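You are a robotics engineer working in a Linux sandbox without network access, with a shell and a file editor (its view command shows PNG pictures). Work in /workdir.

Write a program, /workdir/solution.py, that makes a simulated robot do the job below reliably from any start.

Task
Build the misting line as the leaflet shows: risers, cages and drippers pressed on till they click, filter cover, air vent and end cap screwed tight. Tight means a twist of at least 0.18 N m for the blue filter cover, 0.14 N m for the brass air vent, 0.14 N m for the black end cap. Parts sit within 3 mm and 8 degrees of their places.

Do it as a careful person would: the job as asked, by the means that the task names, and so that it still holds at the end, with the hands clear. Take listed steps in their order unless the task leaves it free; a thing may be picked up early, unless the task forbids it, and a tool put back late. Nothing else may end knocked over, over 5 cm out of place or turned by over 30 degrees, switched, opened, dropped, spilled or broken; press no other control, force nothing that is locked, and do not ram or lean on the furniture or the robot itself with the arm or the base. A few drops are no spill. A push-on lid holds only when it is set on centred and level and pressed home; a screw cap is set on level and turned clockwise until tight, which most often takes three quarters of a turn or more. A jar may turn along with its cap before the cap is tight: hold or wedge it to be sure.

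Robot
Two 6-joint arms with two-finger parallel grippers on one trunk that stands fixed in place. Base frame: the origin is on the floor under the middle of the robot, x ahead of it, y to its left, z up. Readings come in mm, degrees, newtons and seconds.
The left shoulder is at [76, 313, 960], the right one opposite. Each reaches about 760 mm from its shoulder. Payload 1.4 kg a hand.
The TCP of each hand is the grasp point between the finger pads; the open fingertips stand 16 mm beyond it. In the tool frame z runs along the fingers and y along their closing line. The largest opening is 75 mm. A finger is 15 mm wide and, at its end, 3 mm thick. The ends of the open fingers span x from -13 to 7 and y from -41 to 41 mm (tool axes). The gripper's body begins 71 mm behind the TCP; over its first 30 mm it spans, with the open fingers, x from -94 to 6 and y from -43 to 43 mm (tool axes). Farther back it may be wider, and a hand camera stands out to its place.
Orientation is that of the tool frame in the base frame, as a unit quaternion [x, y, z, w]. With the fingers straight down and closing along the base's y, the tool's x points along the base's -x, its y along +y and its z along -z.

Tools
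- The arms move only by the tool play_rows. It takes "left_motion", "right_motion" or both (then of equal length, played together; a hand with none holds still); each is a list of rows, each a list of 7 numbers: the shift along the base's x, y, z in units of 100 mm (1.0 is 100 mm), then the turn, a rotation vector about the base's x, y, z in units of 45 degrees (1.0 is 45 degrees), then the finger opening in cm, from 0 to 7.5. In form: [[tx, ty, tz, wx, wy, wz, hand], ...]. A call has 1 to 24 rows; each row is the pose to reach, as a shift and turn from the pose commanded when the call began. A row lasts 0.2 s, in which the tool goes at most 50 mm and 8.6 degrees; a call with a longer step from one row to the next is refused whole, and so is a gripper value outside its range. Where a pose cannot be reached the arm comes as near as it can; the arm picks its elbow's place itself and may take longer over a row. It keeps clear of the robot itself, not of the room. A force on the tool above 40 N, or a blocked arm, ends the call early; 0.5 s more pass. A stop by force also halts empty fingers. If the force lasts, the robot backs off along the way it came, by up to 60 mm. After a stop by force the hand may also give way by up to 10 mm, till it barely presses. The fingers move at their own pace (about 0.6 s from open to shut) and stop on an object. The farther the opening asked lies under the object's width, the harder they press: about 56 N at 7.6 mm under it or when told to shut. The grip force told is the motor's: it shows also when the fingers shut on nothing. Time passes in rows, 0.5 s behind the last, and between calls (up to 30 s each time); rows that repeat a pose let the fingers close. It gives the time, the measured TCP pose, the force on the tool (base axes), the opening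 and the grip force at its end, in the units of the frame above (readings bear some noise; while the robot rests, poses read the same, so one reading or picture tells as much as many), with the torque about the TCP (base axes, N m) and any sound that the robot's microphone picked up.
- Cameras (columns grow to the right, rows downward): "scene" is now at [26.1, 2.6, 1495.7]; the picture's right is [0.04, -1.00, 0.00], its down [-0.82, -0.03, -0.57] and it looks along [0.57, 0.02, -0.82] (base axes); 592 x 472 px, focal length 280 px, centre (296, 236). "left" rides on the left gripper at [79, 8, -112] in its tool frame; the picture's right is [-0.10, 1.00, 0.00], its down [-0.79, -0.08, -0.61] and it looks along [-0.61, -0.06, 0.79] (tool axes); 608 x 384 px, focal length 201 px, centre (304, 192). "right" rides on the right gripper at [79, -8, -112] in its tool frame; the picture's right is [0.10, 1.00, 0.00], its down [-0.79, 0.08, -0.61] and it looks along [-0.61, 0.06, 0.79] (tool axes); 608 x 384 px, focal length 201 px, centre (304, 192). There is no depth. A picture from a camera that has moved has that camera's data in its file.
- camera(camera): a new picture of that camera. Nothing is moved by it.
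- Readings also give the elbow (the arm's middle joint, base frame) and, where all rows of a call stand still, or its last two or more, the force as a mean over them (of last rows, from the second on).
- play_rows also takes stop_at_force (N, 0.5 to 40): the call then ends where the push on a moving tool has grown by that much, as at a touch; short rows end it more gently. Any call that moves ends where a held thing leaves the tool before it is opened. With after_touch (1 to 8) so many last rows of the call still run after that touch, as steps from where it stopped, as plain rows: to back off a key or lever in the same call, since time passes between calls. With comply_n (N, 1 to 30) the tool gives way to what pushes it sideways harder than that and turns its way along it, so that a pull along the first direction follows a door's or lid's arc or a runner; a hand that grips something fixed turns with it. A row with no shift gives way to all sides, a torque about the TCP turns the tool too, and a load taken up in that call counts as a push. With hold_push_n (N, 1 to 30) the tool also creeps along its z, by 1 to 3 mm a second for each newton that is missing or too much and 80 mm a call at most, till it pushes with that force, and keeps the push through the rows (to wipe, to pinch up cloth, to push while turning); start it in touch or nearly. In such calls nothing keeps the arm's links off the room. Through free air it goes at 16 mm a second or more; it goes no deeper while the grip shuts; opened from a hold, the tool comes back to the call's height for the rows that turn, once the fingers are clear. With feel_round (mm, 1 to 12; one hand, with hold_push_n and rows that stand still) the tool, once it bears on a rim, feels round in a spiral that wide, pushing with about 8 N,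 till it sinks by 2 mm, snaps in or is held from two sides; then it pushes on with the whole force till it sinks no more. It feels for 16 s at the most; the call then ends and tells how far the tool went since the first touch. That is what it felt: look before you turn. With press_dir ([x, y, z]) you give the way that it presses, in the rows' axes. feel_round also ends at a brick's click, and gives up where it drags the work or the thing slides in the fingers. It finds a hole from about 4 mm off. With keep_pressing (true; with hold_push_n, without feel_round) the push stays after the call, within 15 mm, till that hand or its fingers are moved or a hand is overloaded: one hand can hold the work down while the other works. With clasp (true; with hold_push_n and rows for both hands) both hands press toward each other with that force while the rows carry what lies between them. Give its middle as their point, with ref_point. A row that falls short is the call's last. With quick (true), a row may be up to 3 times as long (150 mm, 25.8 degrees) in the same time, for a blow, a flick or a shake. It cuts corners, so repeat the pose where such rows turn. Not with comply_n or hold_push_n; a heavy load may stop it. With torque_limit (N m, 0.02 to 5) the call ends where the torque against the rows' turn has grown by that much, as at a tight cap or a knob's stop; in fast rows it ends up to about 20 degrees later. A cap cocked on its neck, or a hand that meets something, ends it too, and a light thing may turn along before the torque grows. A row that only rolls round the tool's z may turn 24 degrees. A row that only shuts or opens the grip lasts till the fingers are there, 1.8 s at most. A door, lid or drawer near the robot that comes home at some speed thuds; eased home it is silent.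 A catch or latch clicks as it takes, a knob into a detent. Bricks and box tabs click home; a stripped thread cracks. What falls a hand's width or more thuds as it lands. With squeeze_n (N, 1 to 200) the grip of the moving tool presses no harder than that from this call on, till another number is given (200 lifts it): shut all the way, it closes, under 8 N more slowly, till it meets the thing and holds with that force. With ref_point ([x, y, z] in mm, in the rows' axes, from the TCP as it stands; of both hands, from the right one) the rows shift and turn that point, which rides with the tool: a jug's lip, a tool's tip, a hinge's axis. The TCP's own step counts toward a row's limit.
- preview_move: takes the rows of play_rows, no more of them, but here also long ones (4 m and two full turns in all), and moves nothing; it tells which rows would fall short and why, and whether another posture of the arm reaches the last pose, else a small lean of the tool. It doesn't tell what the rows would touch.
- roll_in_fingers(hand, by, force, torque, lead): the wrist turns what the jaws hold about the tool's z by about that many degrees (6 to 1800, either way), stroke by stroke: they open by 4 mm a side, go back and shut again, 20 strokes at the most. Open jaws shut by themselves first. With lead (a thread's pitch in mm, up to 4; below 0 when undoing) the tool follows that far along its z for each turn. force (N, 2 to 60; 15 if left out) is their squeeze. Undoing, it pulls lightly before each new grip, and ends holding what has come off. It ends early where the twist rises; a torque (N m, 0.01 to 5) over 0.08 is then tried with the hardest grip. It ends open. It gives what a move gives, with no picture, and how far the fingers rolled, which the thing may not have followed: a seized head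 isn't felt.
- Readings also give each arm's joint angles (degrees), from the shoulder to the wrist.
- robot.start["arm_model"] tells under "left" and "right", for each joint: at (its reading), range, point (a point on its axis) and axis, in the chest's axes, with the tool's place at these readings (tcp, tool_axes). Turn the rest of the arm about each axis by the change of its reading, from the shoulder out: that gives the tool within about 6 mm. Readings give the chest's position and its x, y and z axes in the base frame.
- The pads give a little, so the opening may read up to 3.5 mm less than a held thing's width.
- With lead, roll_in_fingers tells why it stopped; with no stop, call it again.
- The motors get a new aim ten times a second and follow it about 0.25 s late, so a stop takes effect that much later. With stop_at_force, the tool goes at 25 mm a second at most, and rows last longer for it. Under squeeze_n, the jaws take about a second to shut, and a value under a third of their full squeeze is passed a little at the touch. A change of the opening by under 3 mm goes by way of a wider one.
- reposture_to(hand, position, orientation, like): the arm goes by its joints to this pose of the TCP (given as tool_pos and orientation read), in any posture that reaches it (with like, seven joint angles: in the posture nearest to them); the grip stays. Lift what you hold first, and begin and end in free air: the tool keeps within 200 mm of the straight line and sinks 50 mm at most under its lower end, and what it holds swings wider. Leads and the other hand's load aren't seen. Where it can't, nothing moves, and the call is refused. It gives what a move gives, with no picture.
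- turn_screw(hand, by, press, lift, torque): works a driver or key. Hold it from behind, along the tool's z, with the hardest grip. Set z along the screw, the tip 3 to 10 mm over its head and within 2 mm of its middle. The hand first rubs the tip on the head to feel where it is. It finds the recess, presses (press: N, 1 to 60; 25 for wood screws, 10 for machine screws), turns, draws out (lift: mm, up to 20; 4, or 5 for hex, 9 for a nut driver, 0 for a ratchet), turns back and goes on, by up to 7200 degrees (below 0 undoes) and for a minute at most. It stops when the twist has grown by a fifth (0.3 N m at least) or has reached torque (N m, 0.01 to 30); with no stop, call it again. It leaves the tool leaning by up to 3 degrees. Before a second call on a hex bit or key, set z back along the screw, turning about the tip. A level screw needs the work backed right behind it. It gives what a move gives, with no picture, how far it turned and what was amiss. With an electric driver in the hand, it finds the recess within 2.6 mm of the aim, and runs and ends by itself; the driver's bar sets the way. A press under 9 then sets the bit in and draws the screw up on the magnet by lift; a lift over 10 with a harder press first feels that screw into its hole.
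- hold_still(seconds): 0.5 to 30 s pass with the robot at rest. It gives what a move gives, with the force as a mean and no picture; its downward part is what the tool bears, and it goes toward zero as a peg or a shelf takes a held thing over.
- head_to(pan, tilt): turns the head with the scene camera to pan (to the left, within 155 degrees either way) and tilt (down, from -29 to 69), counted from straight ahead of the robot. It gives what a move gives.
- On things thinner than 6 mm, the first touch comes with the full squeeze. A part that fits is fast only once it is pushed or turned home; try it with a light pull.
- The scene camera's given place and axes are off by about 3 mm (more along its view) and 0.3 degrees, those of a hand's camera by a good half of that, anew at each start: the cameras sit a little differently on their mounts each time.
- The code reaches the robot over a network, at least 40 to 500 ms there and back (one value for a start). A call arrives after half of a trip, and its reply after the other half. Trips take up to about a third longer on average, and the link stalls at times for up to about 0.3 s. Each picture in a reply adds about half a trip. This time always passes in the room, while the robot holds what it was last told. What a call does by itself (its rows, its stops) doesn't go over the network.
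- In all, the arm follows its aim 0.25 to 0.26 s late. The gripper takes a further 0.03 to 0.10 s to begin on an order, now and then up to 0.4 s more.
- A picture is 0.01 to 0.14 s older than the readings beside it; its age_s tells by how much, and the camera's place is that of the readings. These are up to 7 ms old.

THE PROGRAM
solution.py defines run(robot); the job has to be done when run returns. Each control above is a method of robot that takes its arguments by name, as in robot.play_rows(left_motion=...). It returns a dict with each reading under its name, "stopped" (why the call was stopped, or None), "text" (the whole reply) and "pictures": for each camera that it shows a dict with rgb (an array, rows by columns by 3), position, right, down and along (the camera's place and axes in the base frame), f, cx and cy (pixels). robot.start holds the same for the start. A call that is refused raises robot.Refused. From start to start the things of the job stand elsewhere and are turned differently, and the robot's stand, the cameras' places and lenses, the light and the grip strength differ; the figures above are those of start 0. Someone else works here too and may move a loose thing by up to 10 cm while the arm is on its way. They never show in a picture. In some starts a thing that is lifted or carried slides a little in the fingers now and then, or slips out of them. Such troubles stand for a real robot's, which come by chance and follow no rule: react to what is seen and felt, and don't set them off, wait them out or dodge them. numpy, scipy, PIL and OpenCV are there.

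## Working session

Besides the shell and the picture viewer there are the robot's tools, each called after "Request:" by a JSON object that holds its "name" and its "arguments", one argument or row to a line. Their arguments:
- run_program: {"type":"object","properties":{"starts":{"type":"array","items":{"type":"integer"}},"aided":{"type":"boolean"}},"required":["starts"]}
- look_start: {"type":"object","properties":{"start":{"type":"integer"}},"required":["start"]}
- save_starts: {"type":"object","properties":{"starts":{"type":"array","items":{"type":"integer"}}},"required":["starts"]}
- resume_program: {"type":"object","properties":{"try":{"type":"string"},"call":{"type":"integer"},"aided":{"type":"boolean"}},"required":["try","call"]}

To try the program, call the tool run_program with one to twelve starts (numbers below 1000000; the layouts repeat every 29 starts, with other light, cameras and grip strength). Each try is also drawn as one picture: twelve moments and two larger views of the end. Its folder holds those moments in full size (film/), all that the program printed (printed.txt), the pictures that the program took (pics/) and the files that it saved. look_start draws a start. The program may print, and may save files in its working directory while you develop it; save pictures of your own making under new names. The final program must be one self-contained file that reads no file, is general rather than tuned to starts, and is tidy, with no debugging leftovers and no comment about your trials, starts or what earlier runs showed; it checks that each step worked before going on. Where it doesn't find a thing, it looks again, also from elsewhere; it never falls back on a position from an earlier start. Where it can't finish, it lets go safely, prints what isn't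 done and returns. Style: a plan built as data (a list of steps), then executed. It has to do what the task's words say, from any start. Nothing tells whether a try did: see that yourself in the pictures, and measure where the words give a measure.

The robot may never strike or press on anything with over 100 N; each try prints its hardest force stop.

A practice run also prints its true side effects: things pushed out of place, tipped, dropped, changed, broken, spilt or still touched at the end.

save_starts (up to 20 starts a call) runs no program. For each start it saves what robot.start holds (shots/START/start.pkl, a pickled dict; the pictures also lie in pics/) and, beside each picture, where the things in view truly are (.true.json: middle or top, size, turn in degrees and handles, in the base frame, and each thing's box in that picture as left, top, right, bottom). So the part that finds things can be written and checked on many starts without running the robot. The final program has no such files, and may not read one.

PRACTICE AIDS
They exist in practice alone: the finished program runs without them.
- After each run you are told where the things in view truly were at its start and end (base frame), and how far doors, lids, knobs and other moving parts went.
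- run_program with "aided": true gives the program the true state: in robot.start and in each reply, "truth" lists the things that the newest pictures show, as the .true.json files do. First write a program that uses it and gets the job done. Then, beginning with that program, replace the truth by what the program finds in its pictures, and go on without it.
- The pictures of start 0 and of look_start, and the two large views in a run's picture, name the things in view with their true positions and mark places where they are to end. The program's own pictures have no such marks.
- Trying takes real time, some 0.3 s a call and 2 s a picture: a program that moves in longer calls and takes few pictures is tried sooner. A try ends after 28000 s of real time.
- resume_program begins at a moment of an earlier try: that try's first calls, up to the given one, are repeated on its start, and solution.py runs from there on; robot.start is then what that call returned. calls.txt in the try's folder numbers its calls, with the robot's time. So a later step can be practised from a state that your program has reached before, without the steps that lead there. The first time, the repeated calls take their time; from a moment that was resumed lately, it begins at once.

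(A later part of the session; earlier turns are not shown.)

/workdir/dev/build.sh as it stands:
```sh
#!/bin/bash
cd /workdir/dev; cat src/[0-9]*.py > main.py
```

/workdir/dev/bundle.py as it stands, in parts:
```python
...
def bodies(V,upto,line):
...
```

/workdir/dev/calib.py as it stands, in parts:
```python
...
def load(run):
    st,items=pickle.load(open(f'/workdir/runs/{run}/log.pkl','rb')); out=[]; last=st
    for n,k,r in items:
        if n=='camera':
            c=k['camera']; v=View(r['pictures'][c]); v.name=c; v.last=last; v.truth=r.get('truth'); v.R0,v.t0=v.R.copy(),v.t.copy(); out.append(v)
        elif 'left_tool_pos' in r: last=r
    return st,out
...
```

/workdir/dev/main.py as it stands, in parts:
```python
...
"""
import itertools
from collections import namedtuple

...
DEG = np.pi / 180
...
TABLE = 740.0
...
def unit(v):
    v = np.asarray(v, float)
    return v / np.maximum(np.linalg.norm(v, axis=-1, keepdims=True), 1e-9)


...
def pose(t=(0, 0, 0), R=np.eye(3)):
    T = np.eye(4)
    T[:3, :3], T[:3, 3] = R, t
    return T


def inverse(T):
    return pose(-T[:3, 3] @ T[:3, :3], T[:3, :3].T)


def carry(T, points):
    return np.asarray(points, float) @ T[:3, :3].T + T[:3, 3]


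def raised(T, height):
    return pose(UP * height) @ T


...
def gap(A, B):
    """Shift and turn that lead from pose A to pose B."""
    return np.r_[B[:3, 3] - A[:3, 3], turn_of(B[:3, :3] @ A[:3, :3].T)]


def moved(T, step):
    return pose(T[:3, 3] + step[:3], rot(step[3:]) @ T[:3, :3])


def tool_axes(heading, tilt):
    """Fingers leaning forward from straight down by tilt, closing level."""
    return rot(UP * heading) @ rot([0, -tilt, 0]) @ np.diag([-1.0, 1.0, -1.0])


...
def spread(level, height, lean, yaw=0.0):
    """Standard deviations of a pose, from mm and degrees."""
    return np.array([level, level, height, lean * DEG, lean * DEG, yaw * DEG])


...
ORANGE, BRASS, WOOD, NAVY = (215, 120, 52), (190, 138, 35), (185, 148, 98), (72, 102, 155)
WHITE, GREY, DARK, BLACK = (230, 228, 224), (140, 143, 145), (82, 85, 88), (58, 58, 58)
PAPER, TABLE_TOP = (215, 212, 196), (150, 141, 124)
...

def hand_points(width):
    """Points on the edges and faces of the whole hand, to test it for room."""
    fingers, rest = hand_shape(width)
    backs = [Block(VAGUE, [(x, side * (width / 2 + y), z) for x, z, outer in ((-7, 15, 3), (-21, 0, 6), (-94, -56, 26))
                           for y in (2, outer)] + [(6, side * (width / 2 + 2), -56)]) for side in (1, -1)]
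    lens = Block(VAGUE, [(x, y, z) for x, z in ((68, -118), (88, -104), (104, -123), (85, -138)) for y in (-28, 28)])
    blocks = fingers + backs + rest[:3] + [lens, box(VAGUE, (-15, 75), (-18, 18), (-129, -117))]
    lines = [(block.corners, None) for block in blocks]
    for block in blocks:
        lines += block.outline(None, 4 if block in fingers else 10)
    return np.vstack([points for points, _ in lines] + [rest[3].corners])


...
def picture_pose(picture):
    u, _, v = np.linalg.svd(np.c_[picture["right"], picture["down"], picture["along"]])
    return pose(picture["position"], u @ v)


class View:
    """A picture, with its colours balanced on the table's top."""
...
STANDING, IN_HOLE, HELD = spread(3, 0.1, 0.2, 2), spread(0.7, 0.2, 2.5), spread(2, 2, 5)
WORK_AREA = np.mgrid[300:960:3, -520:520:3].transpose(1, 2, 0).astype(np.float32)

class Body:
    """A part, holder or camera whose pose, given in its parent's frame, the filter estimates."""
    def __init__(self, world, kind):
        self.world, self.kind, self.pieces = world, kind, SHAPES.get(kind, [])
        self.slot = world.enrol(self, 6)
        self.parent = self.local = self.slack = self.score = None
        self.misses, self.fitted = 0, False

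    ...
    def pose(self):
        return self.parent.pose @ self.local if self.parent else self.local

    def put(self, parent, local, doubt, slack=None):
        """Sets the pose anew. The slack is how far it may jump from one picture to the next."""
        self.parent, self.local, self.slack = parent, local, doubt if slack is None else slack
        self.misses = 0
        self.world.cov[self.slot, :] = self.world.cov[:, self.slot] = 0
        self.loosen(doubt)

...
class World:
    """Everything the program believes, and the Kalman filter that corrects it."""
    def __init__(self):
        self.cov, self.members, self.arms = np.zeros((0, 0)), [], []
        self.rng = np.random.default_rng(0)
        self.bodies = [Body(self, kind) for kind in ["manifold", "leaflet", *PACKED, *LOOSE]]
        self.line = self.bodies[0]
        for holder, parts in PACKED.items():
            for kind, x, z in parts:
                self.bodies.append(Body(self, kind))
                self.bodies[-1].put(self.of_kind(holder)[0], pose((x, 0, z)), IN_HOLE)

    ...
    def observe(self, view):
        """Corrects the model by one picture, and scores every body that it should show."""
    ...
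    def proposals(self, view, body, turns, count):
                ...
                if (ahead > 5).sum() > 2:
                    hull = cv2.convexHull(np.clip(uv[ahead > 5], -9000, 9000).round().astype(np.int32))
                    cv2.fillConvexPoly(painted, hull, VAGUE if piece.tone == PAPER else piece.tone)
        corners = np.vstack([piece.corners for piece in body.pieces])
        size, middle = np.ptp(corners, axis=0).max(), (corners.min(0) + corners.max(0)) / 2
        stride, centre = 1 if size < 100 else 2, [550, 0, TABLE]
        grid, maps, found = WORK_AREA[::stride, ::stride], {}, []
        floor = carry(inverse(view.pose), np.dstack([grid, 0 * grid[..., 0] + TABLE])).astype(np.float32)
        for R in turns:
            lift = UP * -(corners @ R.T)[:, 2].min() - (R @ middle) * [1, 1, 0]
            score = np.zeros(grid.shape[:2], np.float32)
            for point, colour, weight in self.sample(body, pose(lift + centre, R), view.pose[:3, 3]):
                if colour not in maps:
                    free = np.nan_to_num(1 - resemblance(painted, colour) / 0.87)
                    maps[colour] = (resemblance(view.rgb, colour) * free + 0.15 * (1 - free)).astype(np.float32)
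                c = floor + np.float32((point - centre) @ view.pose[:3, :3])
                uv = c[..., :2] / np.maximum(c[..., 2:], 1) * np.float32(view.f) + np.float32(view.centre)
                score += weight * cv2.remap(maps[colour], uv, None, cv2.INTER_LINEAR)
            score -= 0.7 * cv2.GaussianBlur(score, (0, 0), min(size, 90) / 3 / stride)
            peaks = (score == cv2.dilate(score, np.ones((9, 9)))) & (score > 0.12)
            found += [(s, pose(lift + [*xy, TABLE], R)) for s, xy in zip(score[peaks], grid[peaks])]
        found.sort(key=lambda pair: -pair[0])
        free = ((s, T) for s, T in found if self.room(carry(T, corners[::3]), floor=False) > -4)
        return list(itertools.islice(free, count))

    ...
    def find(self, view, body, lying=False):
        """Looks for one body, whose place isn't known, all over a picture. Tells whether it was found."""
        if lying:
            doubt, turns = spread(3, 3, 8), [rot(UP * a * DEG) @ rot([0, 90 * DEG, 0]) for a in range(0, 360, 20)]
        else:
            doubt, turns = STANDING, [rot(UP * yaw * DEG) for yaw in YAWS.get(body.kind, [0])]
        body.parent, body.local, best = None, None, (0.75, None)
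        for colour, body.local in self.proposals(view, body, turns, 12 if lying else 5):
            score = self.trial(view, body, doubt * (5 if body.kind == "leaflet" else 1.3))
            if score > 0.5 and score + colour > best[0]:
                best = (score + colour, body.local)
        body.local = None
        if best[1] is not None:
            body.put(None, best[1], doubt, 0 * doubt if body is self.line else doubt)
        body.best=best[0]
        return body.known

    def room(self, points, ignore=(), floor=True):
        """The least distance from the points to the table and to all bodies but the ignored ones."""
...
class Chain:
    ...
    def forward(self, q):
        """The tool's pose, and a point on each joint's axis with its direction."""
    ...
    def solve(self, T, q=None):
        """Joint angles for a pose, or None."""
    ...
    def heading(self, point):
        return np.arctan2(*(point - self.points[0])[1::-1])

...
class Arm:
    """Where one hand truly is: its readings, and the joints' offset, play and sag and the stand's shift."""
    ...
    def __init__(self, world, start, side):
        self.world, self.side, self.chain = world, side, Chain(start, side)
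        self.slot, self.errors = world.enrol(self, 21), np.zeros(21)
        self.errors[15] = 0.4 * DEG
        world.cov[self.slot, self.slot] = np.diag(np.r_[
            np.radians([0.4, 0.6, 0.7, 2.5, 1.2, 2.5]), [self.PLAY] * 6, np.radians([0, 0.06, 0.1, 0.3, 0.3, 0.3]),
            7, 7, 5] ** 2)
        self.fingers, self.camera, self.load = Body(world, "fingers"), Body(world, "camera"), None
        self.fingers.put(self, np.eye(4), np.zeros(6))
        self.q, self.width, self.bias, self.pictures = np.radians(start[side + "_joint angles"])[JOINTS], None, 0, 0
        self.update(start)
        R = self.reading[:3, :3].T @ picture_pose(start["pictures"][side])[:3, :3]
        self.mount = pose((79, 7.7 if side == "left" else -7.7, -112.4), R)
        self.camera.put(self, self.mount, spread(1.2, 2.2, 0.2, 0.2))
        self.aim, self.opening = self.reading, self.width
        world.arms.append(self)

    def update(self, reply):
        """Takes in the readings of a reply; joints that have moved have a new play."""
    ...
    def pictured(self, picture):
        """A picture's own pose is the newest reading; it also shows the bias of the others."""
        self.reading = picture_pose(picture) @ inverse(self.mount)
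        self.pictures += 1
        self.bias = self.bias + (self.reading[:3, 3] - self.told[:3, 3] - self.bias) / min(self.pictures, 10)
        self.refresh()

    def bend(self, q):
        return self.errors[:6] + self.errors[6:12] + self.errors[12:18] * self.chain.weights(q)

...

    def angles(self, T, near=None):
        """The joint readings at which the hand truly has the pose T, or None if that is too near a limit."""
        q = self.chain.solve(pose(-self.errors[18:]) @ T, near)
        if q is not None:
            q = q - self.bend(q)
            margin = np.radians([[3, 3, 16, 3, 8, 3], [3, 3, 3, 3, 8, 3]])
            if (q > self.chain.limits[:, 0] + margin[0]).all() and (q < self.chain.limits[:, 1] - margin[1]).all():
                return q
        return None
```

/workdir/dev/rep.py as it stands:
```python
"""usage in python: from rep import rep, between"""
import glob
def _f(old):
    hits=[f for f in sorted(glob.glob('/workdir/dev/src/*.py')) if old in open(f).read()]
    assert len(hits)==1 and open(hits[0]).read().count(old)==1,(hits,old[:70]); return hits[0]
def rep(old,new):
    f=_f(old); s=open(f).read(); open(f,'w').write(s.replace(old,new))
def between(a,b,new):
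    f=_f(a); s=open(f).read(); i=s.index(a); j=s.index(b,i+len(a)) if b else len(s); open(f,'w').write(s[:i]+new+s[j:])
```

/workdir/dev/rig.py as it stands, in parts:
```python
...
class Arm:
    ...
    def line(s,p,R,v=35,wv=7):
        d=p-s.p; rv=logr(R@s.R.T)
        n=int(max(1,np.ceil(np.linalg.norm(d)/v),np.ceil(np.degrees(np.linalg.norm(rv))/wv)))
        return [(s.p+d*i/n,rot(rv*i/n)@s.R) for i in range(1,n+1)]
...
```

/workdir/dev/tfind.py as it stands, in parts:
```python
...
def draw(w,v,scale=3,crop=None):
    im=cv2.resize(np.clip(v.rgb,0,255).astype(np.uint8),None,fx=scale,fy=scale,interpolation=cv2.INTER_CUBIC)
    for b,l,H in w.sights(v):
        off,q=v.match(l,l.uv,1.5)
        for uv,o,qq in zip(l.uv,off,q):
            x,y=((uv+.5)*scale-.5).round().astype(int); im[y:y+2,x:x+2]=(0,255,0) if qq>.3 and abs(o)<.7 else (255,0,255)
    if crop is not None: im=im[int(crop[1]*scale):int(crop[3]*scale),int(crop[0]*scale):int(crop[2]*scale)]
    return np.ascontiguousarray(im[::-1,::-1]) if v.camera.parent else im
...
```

```bash
cd /workdir/dev; python3 - <<'E'
from rep import *
rep('(230, 228, 224), (140, 143, 145)','(245, 243, 240), (140, 144, 148)')
rep('WORK_AREA = np.mgrid[300:960:3, -520:520:3]','WORK_AREA = np.mgrid[300:930:3, -540:540:3]')
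rep('''            peaks = (score == cv2.dilate(score, np.ones((9, 9)))) & (score > 0.12)
''','''            peaks = (score == cv2.dilate(score, np.ones((9, 9)))) & (score > 0.12) & allowed
''')
rep('''        for R in turns:
            lift =''','''        allowed = np.ones(grid.shape[:2], bool)
        if self.line.known and body.kind != "leaflet":
            place = carry(inverse(self.line.pose), np.dstack([grid, 0 * allowed]))
            allowed = (np.abs(place[..., 0] - 200) < self.range + 180) & (place[..., 1] < self.range)
        for spot in body.not_at:
            allowed &= np.linalg.norm(grid - spot, axis=2) > 12
        for R in turns:
            lift =''')
rep('''        self.line = self.bodies[0]
''','''        self.line, self.range = self.bodies[0], 220
''')
rep('self.misses, self.fitted = 0, False','self.misses, self.not_at, self.fitted = 0, [], False')
rep('12 if lying else 5','12 if lying else 6')
rep('''        self.aim, self.opening = self.reading, self.width
''','''        self.opening = self.width
''')
between('''    def angles(self, T''',None,'''    def pose_at(self, q):
        return pose(self.errors[18:]) @ self.chain.forward(q + self.bend(q))[0]

    def angles(self, T, near=None, margin=1.0):
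        """The joint readings at which the hand truly has the pose T, or None if that is too near a limit."""
        q = self.chain.solve(pose(-self.errors[18:]) @ T, None if near is None else near + self.bend(near))
        if q is not None:
            q = q - self.bend(q - self.bend(q))
            low, high = self.chain.limits.T + margin * np.radians([[3, 3, 18, 3, 8, 3], [-3, -3, -3, -3, -8, -3]])
            if (q > low).all() and (q < high).all():
                return q
        return None

    def here(self):
        q = self.angles(self.pose, self.q, margin=-1)
        return self.q if q is None else q

    def straight(self, q, target, speed=30, margin=0.3):
        """Joint readings along a straight line from q to a pose, or None."""
        start, path = self.pose_at(q), [q]
        step = gap(start, target)
        for share in eased(max(np.linalg.norm(step[:3]) / speed, np.linalg.norm(step[3:]) / (7 * DEG))):
            path.append(self.angles(moved(start, share * step), path[-1], margin))
            if path[-1] is None:
                return None
        return path[1:]

    def sweep(self, q, goal):
        """Joint readings along an even turn of all joints from q to goal."""
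        poses = [self.chain.forward(q + (goal - q) * share)[0] for share in np.linspace(0, 1, 7)]
        steps = np.array([gap(a, b) for a, b in zip(poses, poses[1:])])
        rows = 6 * max(np.linalg.norm(steps[:, :3], axis=1).max() / 40,
                       np.linalg.norm(steps[:, 3:], axis=1).max() / (7 * DEG))
        return [q + (goal - q) * share for share in eased(rows)]

    def points(self, width=None):
        """Points on the hand and on what it holds, in the tool's frame."""
        points = [hand_points(round(self.width if width is None else width))]
        if self.load:
            points += [carry(self.load.local, piece.corners) for piece in self.load.pieces]
        return np.vstack(points)


def eased(rows):
    """Shares of a way, at most 1 / rows apart, that start and end gently."""
    if rows < 0.3:
        return [1.0]
    steps = np.array([0.5] + [1] * int(rows) + [0.6, 0.25])
    return steps.cumsum() / steps.sum()


''')
rep('def hand_points(width):','@functools.lru_cache(maxsize=None)\ndef hand_points(width):')
rep('import itertools\n','import functools\nimport itertools\n')
E
cat > src/6_rig.py <<'E'
# ---------------------------------------------------------------- moving and looking

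class Trouble(Exception):
    """Something went wrong that another attempt may mend."""


class Rig:
    """The robot's controls, kept in step with the model."""

    def __init__(self, robot):
        self.robot, self.world = robot, World()
        self.arms = [Arm(self.world, robot.start, side) for side in ("left", "right")]
        self.head = Body(self.world, "camera")

    def call(self, name, **arguments):
        reply = getattr(self.robot, name)(**arguments)
        for arm in self.arms:
            arm.update(reply)
        return reply

    def turn_head(self, pan, tilt):
        self.call("head_to", pan=pan, tilt=tilt)
        self.head.local = None

    def look(self, arm=None):
        """Takes a picture with a hand's camera, or the head's, and corrects the model by it."""
        name = arm.side if arm else "scene"
        picture = self.robot.camera(camera=name)["pictures"][name]
        if arm:
            arm.pictured(picture)
        elif not self.head.known:
            self.head.put(None, picture_pose(picture), spread(2.5, 3.5, 0.35, 0.35))
        view = View(picture, arm.camera if arm else self.head)
        self.world.observe(view)
        return view

    def send(self, arm, steps, opening=None, **options):
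        """Plays rows given as shift and turn from the commanded pose."""
        arm.opening = arm.opening if opening is None else float(np.clip(opening, 0, 75))
        rows = [[*map(float, np.r_[step[:3] / 100, step[3:] / (45 * DEG)]), arm.opening / 10] for step in steps]
        return self.call("play_rows", **{arm.side + "_motion": rows}, **options)

    def follow(self, arm, path, opening=None, **options):
        """Moves through a list of joint readings; a stop on the way is a Trouble unless an option asks for one."""
        if path is None:
            raise Trouble("out of reach")
        start = arm.chain.forward(arm.here())[0]
        for first in range(0, len(path), 24):
            poses = [arm.chain.forward(q)[0] for q in path[first:first + 24]]
            reply = self.send(arm, [gap(start, T) for T in poses], opening, **options)
            if reply["stopped"]:
                if not options:
                    raise Trouble(f"the {arm.side} arm was stopped: {reply['stopped']}")
                break
            start = poses[-1]
        return reply

    def move(self, arm, target, speed=30, opening=None, **options):
        return self.follow(arm, arm.straight(arm.here(), target, speed, margin=0.1), opening, **options)

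    def settle(self, arm, target, level=0.5, height=1.0, tries=7):
        """Corrects the soft arm step by step until it rests at the target."""
        for _ in range(tries):
            error = gap(arm.pose, target)
            if np.hypot(*error[:2]) < level and abs(error[2]) < height and np.linalg.norm(error[3:]) < 1.2 * DEG:
                return True
            self.move(arm, moved(arm.pose, error * [0.85, 0.85, 0.7, 0.7, 0.7, 0.7]), 10)
        return False

    def grip(self, arm, opening, squeeze=None):
        options = {"squeeze_n": squeeze} if squeeze else {}
        return self.send(arm, [np.zeros(6)] * 3, opening, **options)

    def travel(self, arm, target, opening=None):
        """Goes up, over and down to a pose in free air, above everything that stands loose."""
        world, q, goal = self.world, arm.here(), arm.angles(target, margin=0.3)
        points = arm.points(max(arm.width, opening or 0))
        tops = [carry(body.pose, piece.corners)[:, 2].max() for body in world.bodies for piece in body.pieces
                if body.known and body.kind != "leaflet" and not body.fitted and body is not arm.load]
        floor = max(tops, default=TABLE + 200) + 20
        if goal is None:
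            raise Trouble("out of reach")
        for extra in (0, 25, 50, 80, 120):
            up, down = (self.lifted(arm, at, points, floor + extra) for at in (q, goal))
            over = arm.sweep(up[-1], down[-1])
            if all(world.room(carry(arm.pose_at(at), points), [arm.load]) > 11 for at in over[1:-2]):
                return self.follow(arm, up[1:] + over + down[::-1], opening)
        raise Trouble("no free way")

    @staticmethod
    def lifted(arm, q, points, floor):
        """The way straight up from q until the points are above the floor, leaning forward where reach runs out."""
        T = arm.pose_at(q)
        rise = floor - carry(T, points)[:, 2].min()
        if rise > 3:
            for lean in (0, 5, 10, 20):
                top = moved(raised(T, rise), np.r_[0, 0, 0, -T[:3, 1] * lean * DEG])
                path = arm.straight(q, top)
                if path:
                    return [q] + path
        return [q]

    def park(self, arm):
        sign = 1 if arm.side == "left" else -1
        target = pose((320, 420 * sign, 1010), tool_axes(0, 25 * DEG))
        if np.linalg.norm(gap(arm.pose, target)[:3]) > 40:
            self.travel(arm, target)

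    def clear_for(self, arm):
        for other in self.arms:
            if other is not arm:
                self.park(other)

    def viewpoint(self, arm, point, distance, swing=0.0):
        """A pose from which the hand's camera looks down at the point, past the fingers."""
        for tilt in (20, 30, 40, 50, 60):
            R = tool_axes(arm.chain.heading(point) + swing, tilt * DEG)
            sight = unit(R @ arm.mount[:3, :3] @ [0, -0.5, 1])
            T = pose(point - sight * distance - R @ arm.mount[:3, 3], R)
            T = raised(T, max(0, TABLE + 125 - carry(T, arm.points())[:, 2].min()))
            for up, back in itertools.product((0, 40), (0, 40)):
                at = pose(-back * unit(sight * [1, 1, 0])) @ raised(T, up)
                if arm.angles(at) is not None and self.world.room(carry(at, arm.points()), [arm.load]) > 28:
                    return at
        return None

    def recognise(self, view, lying=False):
        """Gives up bodies that aren't where they were, and looks for all that are missing."""
        world = self.world
        for body in world.bodies:
            if body.known and body.misses and not body.fitted and body.parent not in self.arms:
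                if body.parent is None:
                    body.not_at = body.not_at[-3:] + [body.pose[:2, 3]]
                body.parent = body.local = None
        found = [world.find(view, body, lying) for body in world.bodies if body.local is None]
        return any(found)

    def survey(self):
        """Finds the kit with the head's camera, then measures it, and the arms, with the hands' cameras."""
        world = self.world
        for arm in self.arms:
            self.park(arm)
        for pan, tilt in ((0, 52), (8, 56), (-8, 48)):
            self.turn_head(pan, tilt)
            self.recognise(self.look())
            if world.line.known:
                break
        else:
            raise Trouble("the manifold isn't in sight")
        for arm, spots in zip(self.arms, (((80, -90), (-70, -90), (170, -170)), ((320, -90), (480, -20), (230, -170)))):
            self.clear_for(arm)
            for distance, (x, y) in zip((300, 260, 230), spots):
                target = self.viewpoint(arm, carry(world.line.pose, [x, y, 0]), distance)
                if target is not None:
                    self.travel(arm, target)
                    self.recognise(self.look(arm))


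E
./build.sh
cat > harness.py <<'E'
"""dev only: logs calls, saves states"""
import sys,pickle,time,os,traceback,re
sys.path.insert(0,'/workdir/dev')
import numpy as np
np.set_printoptions(suppress=True,linewidth=200,precision=2,legacy='1.25')
import main
class Logged:
    def __init__(s,robot,n=0): s.r=robot; s.start=robot.start; s.Refused=robot.Refused; s.items=[]; s.n=n; s.n0=n; s.last=robot.start
    def __getattr__(s,name):
        def f(**kw):
            s.n+=1
            try: rep=getattr(s.r,name)(**kw)
            except s.Refused as e: print('REFUSED',name,e); s.items.append((name,kw,None)); raise
            s.items.append((name,kw,rep))
            if 't' in rep: s.last=rep
            return rep
        return f
    def save(s): pickle.dump((s.start,s.items,s.n0),open('log.pkl','wb'))
def snapshot(obj,tag=''):
    r=obj.robot; obj.robot=None; os.makedirs('state',exist_ok=True)
    try: pickle.dump(obj,open(f'state/{r.n}.pkl','wb'))
    finally: obj.robot=r
    if tag is not None: print(f'## state {r.n} {tag} t={r.last["t"]}')
def restore(robot,run,n):
    obj=pickle.load(open(f'/workdir/runs/{run}/state/{n}.pkl','rb')); obj.robot=Logged(robot,n); return obj
KEYS=('t:','left_','right_','chest','head pan','left joints','right joints','taken')
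def extra(rep): return ' | '.join(l for l in rep['text'].split('\n') if l and not l.startswith(KEYS))
class Replay:
    """feeds logged replies back"""
    class Refused(Exception): pass
    class End(Exception): pass
    def __init__(s,run,n=None):
        s.start,s.items,s.n0=pickle.load(open(f'/workdir/runs/{run}/log.pkl','rb')); s.n=s.n0 if n is None else n; s.last=s.start
    def __getattr__(s,name):
        def f(**kw):
            if s.n-s.n0>=len(s.items): raise s.End()
            nm,k,rep=s.items[s.n-s.n0]; s.n+=1
            if nm!=name or k.get('camera')!=kw.get('camera'): raise s.End(f'diverged at {s.n}: {nm} vs {name}')
            if 't' in rep: s.last=rep
            return rep
        return f
E
cat > ../solution.py <<'E'
import sys; sys.path.insert(0,'/workdir/dev')
from harness import *
from main import *
def run(robot):
    r=Logged(robot); g=Rig(r)
    try:
        g.survey(); snapshot(g,'survey')
        print([(b.kind,b.pose[:2,3].round(1).tolist() if b.known else None) for b in g.world.bodies])
        for a in g.arms: print(np.degrees(a.errors[:18]),a.errors[18:])
    except Exception: traceback.print_exc(file=sys.stdout)
    r.save()
E
```

```text
(no output)
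```

Request:
{"name": "run_program", "arguments": {
  "starts": [6,4,19]
}}

```text
start 6: the program ran to its end; ended at 0 s after 1 calls; force stops 0; side effects: none; picture: runs/007_start6/film.png
truly, at the start (base frame, mm): orange nozzle middle [490.0, -109.0, 768.0], turned -71.0 degrees; white spinner middle [445.0, 76.0, 745.0], turned -121.0 degrees; orange nozzle middle [504.0, -149.0, 768.0], turned -71.0 degrees; white spinner middle [405.0, 146.0, 745.0], turned -112.0 degrees; orange nozzle middle [517.0, -190.0, 768.0], turned -71.0 degrees; white spinner middle [463.0, 28.0, 745.0], turned -55.0 degrees; filter screen middle [525.0, 232.0, 775.0], turned -82.0 degrees; rubber seal middle [421.0, 232.0, 758.0], turned -93.0 degrees; green riser middle [537.0, 71.0, 790.0], turned -84.0 degrees; grey cage middle [430.0, -251.0, 761.0], turned -85.0 degrees; yellow riser middle [528.0, 160.0, 790.0], turned -84.0 degrees; grey cage middle [590.0, -237.0, 761.0], turned -92.0 degrees; blue riser middle [533.0, 116.0, 790.0], turned -84.0 degrees; grey cage middle [660.0, -304.0, 761.0], turned -71.0 degrees; red dripper middle [542.0, 26.0, 764.0], turned -84.0 degrees; red dripper middle [546.0, -19.0, 764.0], turned -84.0 degrees
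truly, at the end (base frame, mm): orange nozzle middle [490.0, -109.0, 768.0], turned -71.0 degrees; white spinner middle [445.0, 76.0, 745.0], turned -121.0 degrees; orange nozzle middle [504.0, -149.0, 768.0], turned -71.0 degrees; white spinner middle [405.0, 146.0, 745.0], turned -112.0 degrees; orange nozzle middle [517.0, -190.0, 768.0], turned -71.0 degrees; white spinner middle [463.0, 28.0, 745.0], turned -55.0 degrees; filter screen middle [525.0, 232.0, 775.0], turned -82.0 degrees; rubber seal middle [421.0, 232.0, 758.0], turned -93.0 degrees; green riser middle [537.0, 71.0, 790.0], turned -84.0 degrees; grey cage middle [430.0, -251.0, 761.0], turned -85.0 degrees; yellow riser middle [528.0, 160.0, 790.0], turned -84.0 degrees; grey cage middle [590.0, -237.0, 761.0], turned -92.0 degrees; blue riser middle [533.0, 116.0, 790.0], turned -84.0 degrees; grey cage middle [660.0, -304.0, 761.0], turned -71.0 degrees; red dripper middle [542.0, 26.0, 764.0], turned -84.0 degrees; red dripper middle [546.0, -19.0, 764.0], turned -84.0 degrees
REFUSED play_rows 7.51 is not a number from 0 to 7.5
Traceback (most recent call last):
  File "solution.py", line 7, in run
    g.survey(); snapshot(g,'survey')
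    ~~~~~~~~^^
  File "/workdir/dev/main.py", line 1052, in survey
    self.park(arm)
    ~~~~~~~~~^^^^^
  File "/workdir/dev/main.py", line 1017, in park
    self.travel(arm, target)
    ~~~~~~~~~~~^^^^^^^^^^^^^
  File "/workdir/dev/main.py", line 997, in travel
    return self.follow(arm, up[1:] + over + down[::-1], opening)
           ~~~~~~~~~~~^^^^^^^^^^^^^^^^^^^^^^^^^^^^^^^^^^^^^^^^^^
  File "/workdir/dev/main.py", line 960, in follow
    reply = self.send(arm, [gap(start, T) for T in poses], opening, **options)
  File "/workdir/dev/main.py", line 951, in send
    return self.call("play_rows", **{arm.side + "_motion": rows}, **options)
           ~~~~~~~~~^^^^^^^^^^^^^^^^^^^^^^^^^^^^^^^^^^^^^^^^^^^^^^^^^^^^^^^^
  File "/workdir/dev/main.py", line 926, in call
    reply = getattr(self.robot, name)(**arguments)
  File "/workdir/dev/harness.py", line 12, in f
    try: rep=getattr(s.r,name)(**kw)
             ~~~~~~~~~~~~~~~~~^^^^^^
Refused: 7.51 is not a number from 0 to 7.5

start 4: the program ran to its end; ended at 41 s after 17 calls; force stops 0; side effects: none; picture: runs/007_start4/film.png
truly, at the start (base frame, mm): orange nozzle middle [509.0, -102.0, 768.0], turned -98.0 degrees; white spinner middle [450.0, 137.0, 745.0], turned -96.0 degrees; orange nozzle middle [503.0, -145.0, 768.0], turned -98.0 degrees; white spinner middle [439.0, 43.0, 745.0], turned -66.0 degrees; orange nozzle middle [496.0, -188.0, 768.0], turned -98.0 degrees; white spinner middle [450.0, -17.0, 745.0], turned -79.0 degrees; filter screen middle [570.0, 262.0, 775.0], turned -77.0 degrees; rubber seal middle [505.0, 277.0, 758.0], turned -95.0 degrees; green riser middle [499.0, 100.0, 790.0], turned -90.0 degrees; grey cage middle [403.0, -243.0, 761.0],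 turned -95.0 degrees; yellow riser middle [500.0, 190.0, 790.0], turned -90.0 degrees; grey cage middle [455.0, -270.0, 761.0], turned -130.0 degrees; blue riser middle [499.0, 145.0, 790.0], turned -90.0 degrees; grey cage middle [784.0, -182.0, 761.0], turned -62.0 degrees; red dripper middle [499.0, 55.0, 764.0], turned -90.0 degrees; red dripper middle [499.0, 10.0, 764.0], turned -90.0 degrees
truly, at the end (base frame, mm): orange nozzle middle [509.0, -102.0, 768.0], turned -98.0 degrees; white spinner middle [450.0, 137.0, 745.0], turned -96.0 degrees; orange nozzle middle [503.0, -145.0, 768.0], turned -98.0 degrees; white spinner middle [439.0, 43.0, 745.0], turned -66.0 degrees; orange nozzle middle [496.0, -188.0, 768.0], turned -98.0 degrees; white spinner middle [450.0, -17.0, 745.0], turned -79.0 degrees; filter screen middle [570.0, 262.0, 775.0], turned -77.0 degrees; rubber seal middle [505.0, 277.0, 758.0], turned -95.0 degrees; green riser middle [499.0, 100.0, 790.0], turned -90.0 degrees; grey cage middle [403.0, -243.0, 761.0], turned -95.0 degrees; yellow riser middle [500.0, 190.0, 790.0], turned -90.0 degrees; grey cage middle [455.0, -270.0, 761.0], turned -130.0 degrees; blue riser middle [499.0, 145.0, 790.0], turned -90.0 degrees; grey cage middle [784.0, -182.0, 761.0], turned -62.0 degrees; red dripper middle [499.0, 55.0, 764.0], turned -90.0 degrees; red dripper middle [499.0, 10.0, 764.0], turned -90.0 degrees
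## state 17 survey t=41.0
[('manifold', [631.4, 229.7]), ('leaflet', [866.1, 92.7]), ('riser block', [506.1, 99.1]), ('nozzle block', [510.5, -145.6]), ('seal stand', [511.1, 276.3]), ('cover', [685.0, 382.6]), ('vent', [441.9, 211.3]), ('screen', [576.6, 261.7]), ('end cap', [791.2, -184.4]), ('cage', [463.7, -273.2]), ('cage', [411.5, -245.8]), ('cage', [666.9, -9.3]), ('spinner', [718.5, 265.8]), ('spinner', [456.7, 136.4]), ('spinner', [445.7, 42.6]), ('yellow riser', [506.2, 189.1]), ('blue riser', [506.2, 144.1]), ('green riser', [506.3, 99.2]), ('dripper', [506.4, 54.2]), ('dripper', [506.5, 9.1]), ('nozzle', [504.5, -188.1]), ('nozzle', [510.7, -145.7]), ('nozzle', [516.7, -103.0]), ('seal', [511.1, 276.4])]
[-0.11 -0.82  0.88 -0.84  0.55  0.89  0.    0.    0.   -0.    0.   -0.    0.   -0.08  0.1   0.41  0.02  0.  ] [ 7.81 -3.32 -5.87]
[ 0.03 -0.07  0.27  2.22  0.32 -3.03 -0.14  0.12  0.08 -0.02  0.07 -0.12  0.   -0.04  0.03  0.43 -0.01  0.  ] [17.01  2.38 -4.57]

start 19: the program ran to its end; ended at 43 s after 17 calls; force stops 0; side effects: none; picture: runs/007_start19/film.png
truly, at the start (base frame, mm): orange nozzle middle [493.0, -86.0, 768.0], turned -70.0 degrees; white spinner middle [434.0, 90.0, 745.0], turned -119.0 degrees; orange nozzle middle [508.0, -126.0, 768.0], turned -70.0 degrees; white spinner middle [456.0, -21.0, 745.0], turned -77.0 degrees; orange nozzle middle [522.0, -166.0, 768.0], turned -70.0 degrees; white spinner middle [399.0, 32.0, 745.0], turned -64.0 degrees; filter screen middle [433.0, 324.0, 775.0], turned -71.0 degrees; rubber seal middle [529.0, 280.0, 758.0], turned -77.0 degrees; green riser middle [509.0, 97.0, 790.0], turned -93.0 degrees; grey cage middle [534.0, -286.0, 761.0], turned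 -110.0 degrees; yellow riser middle [514.0, 187.0, 790.0], turned -93.0 degrees; grey cage middle [717.0, -302.0, 761.0], turned -83.0 degrees; blue riser middle [512.0, 142.0, 790.0], turned -93.0 degrees; grey cage middle [618.0, -262.0, 761.0], turned -123.0 degrees; red dripper middle [507.0, 52.0, 764.0], turned -93.0 degrees; red dripper middle [504.0, 7.0, 764.0], turned -93.0 degrees
truly, at the end (base frame, mm): orange nozzle middle [493.0, -86.0, 768.0], turned -70.0 degrees; white spinner middle [434.0, 90.0, 745.0], turned -119.0 degrees; orange nozzle middle [508.0, -126.0, 768.0], turned -70.0 degrees; white spinner middle [456.0, -21.0, 745.0], turned -77.0 degrees; orange nozzle middle [522.0, -166.0, 768.0], turned -70.0 degrees; white spinner middle [399.0, 32.0, 745.0], turned -64.0 degrees; filter screen middle [433.0, 324.0, 775.0], turned -71.0 degrees; rubber seal middle [529.0, 280.0, 758.0], turned -77.0 degrees; green riser middle [509.0, 97.0, 790.0], turned -93.0 degrees; grey cage middle [534.0, -286.0, 761.0], turned -110.0 degrees; yellow riser middle [514.0, 187.0, 790.0], turned -93.0 degrees; blue riser middle [512.0, 142.0, 790.0], turned -93.0 degrees; grey cage middle [618.0, -262.0, 761.0], turned -123.0 degrees; red dripper middle [507.0, 52.0, 764.0], turned -93.0 degrees; red dripper middle [504.0, 7.0, 764.0], turned -93.0 degrees; blue filter cover middle [651.0, 325.0, 779.0], turned -106.0 degrees
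## state 17 survey t=41.9
[('manifold', [629.1, 229.7]), ('leaflet', [816.8, 91.5]), ('riser block', [512.6, 97.4]), ('nozzle block', [509.6, -124.2]), ('seal stand', [533.5, 280.0]), ('cover', [655.9, 324.9]), ('vent', [402.8, 213.2]), ('screen', [437.8, 325.9]), ('end cap', [736.0, -328.7]), ('cage', [535.8, -286.7]), ('cage', [620.1, -262.6]), ('cage', [720.2, -303.1]), ('spinner', [402.1, 32.7]), ('spinner', [437.2, 90.7]), ('spinner', [459.4, -20.7]), ('yellow riser', [518.2, 187.3]), ('blue riser', [515.5, 142.3]), ('green riser', [512.8, 97.4]), ('dripper', [510.0, 52.5]), ('dripper', [507.3, 7.6]), ('nozzle', [524.4, -166.0]), ('nozzle', [510.4, -125.8]), ('nozzle', [495.9, -85.5]), ('seal', [533.4, 280.0])]
[ 0.09 -0.14  0.61  0.07 -0.35  2.29 -0.    0.    0.   -0.    0.   -0.    0.   -0.01  0.07  0.39 -0.   -0.  ] [8.87 3.54 0.54]
[-0.1  -0.33 -0.24 -0.83  0.2  -3.86 -0.02  0.09  0.06 -0.05  0.15 -0.03  0.   -0.05 -0.04  0.42  0.02  0.  ] [-3.93  4.03 -8.19]
```

```bash
cd /workdir/dev; wc -l src/*; cut -c1-100 ../runs/007_start4/calls.txt; cat > tsurvey.py <<'E'
from harness import *
from tfind import *
run=sys.argv[1]; r=Replay(run); g=Rig(r); ims=[]; k=int(run.split('start')[1])%29
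truth=[t for c in('scene','left','right') for t in json.load(open(f'/workdir/shots/{k}/pics/000_{c}.true.json'))['things']]
for nm,kw,rep in r.items:
    if nm=='camera':
        r.n+=0; t0=time.time(); v=g.look({'left':g.arms[0],'right':g.arms[1]}.get(kw['camera'])); t1=time.time()
        sc=' '.join(f'{b.kind[:3]}{b.score*100:.0f}' for b in g.world.bodies if b.score is not None)
        old=[b for b in g.world.bodies if b.known and not b.misses]
        g.recognise(v); print(r.n,kw['camera'],f'{t1-t0:.1f}s {time.time()-t1:.1f}s',sc,'\n    new',[(b.kind,*b.pose[:2,3].round().astype(int),round(b.best,2)) for b in g.world.bodies if b.known and b not in old and b.parent is None],'missing',[b.kind for b in g.world.bodies if not b.known])
        ims.append(draw(g.world,v,2)[100:768,:1184] if kw['camera']!='scene' else draw(g.world,v,2)[50:718,:1184])
    elif nm=='head_to': g.turn_head(**kw)
    else: g.call(nm,**kw)
if len(ims)%2: ims.append(0*ims[0])
im=Image.fromarray(np.vstack([np.hstack(ims[i:i+2]) for i in range(0,len(ims),2)])); im.resize((im.width*3//4,im.height*3//4),Image.LANCZOS).save('/workdir/tmp/a.png')
E
python3 tsurvey.py 007_start4
```

```text
  201 src/1_geometry.py
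  100 src/2_kit.py
  196 src/3_vision.py
  239 src/4_world.py
  174 src/5_arm.py
  158 src/6_rig.py
 1068 total
1 2.7 s play_rows
2 6.5 s play_rows
3 7.8 s head_to
4 7.9 s camera
5 19.0 s play_rows
6 19.2 s camera
7 22.7 s play_rows
8 22.9 s camera
9 26.2 s play_rows
10 26.4 s camera
11 30.7 s play_rows
12 34.3 s play_rows
13 34.5 s camera
14 37.6 s play_rows
15 37.7 s camera
16 41.0 s play_rows
17 41.1 s camera
4 scene 0.0s 7.5s  
    new [('manifold', 630, 228, 1.25), ('leaflet', 891, 104, 1.05), ('riser block', 504, 98, 1.46), ('nozzle block', 508, -148, 1.37), ('seal stand', 509, 275, 1.28), ('cover', 685, 382, 1.66), ('vent', 440, 210, 1.19), ('screen', 576, 260, 1.29), ('end cap', 791, -184, 1.49), ('cage', 461, -274, 1.45), ('cage', 409, -247, 1.41), ('spinner', 734, 269, 1.06)] missing ['cage', 'spinner', 'spinner']
6 left 0.6s 0.7s man70 lea80 ris86 noz79 sea89 cov87 scr68 cag72 cag62 spi68 yel47 blu70 gre71 dri88 dri90 noz79 noz78 noz77 sea71 
    new [('cage', 664, -47, 1.03), ('spinner', 457, 135, 1.54), ('spinner', 446, 42, 1.49)] missing []
8 left 0.4s 0.0s man68 lea42 ris75 sea78 cov94 scr69 end38 cag60 spi87 spi77 yel44 blu72 gre65 dri80 dri90 sea79 
    new [] missing []
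10 left 0.3s 0.0s man65 lea72 ris89 noz89 scr69 cag73 cag65 spi79 spi84 yel57 blu71 gre71 dri90 dri91 noz75 noz82 noz77 sea84 
    new [] missing []
13 right 0.4s 0.2s man67 lea55 ris65 noz48 sea86 cov83 ven66 scr75 end38 cag10 spi76 spi90 yel59 blu79 gre68 dri92 dri87 noz78 noz80 noz86 sea72 
    new [('cage', 659, 302, 1.08)] missing []
15 right 0.3s 0.0s man63 lea55 ris53 noz38 spi37 dri84 noz76 
    new [] missing []
17 right 0.2s 0.3s man70 lea42 ris85 noz49 sea89 ven66 end39 cag12 spi77 spi87 yel65 blu70 gre70 dri91 dri90 noz86 noz87 sea73 
    new [('cage', 667, -9, 1.05)] missing []
```

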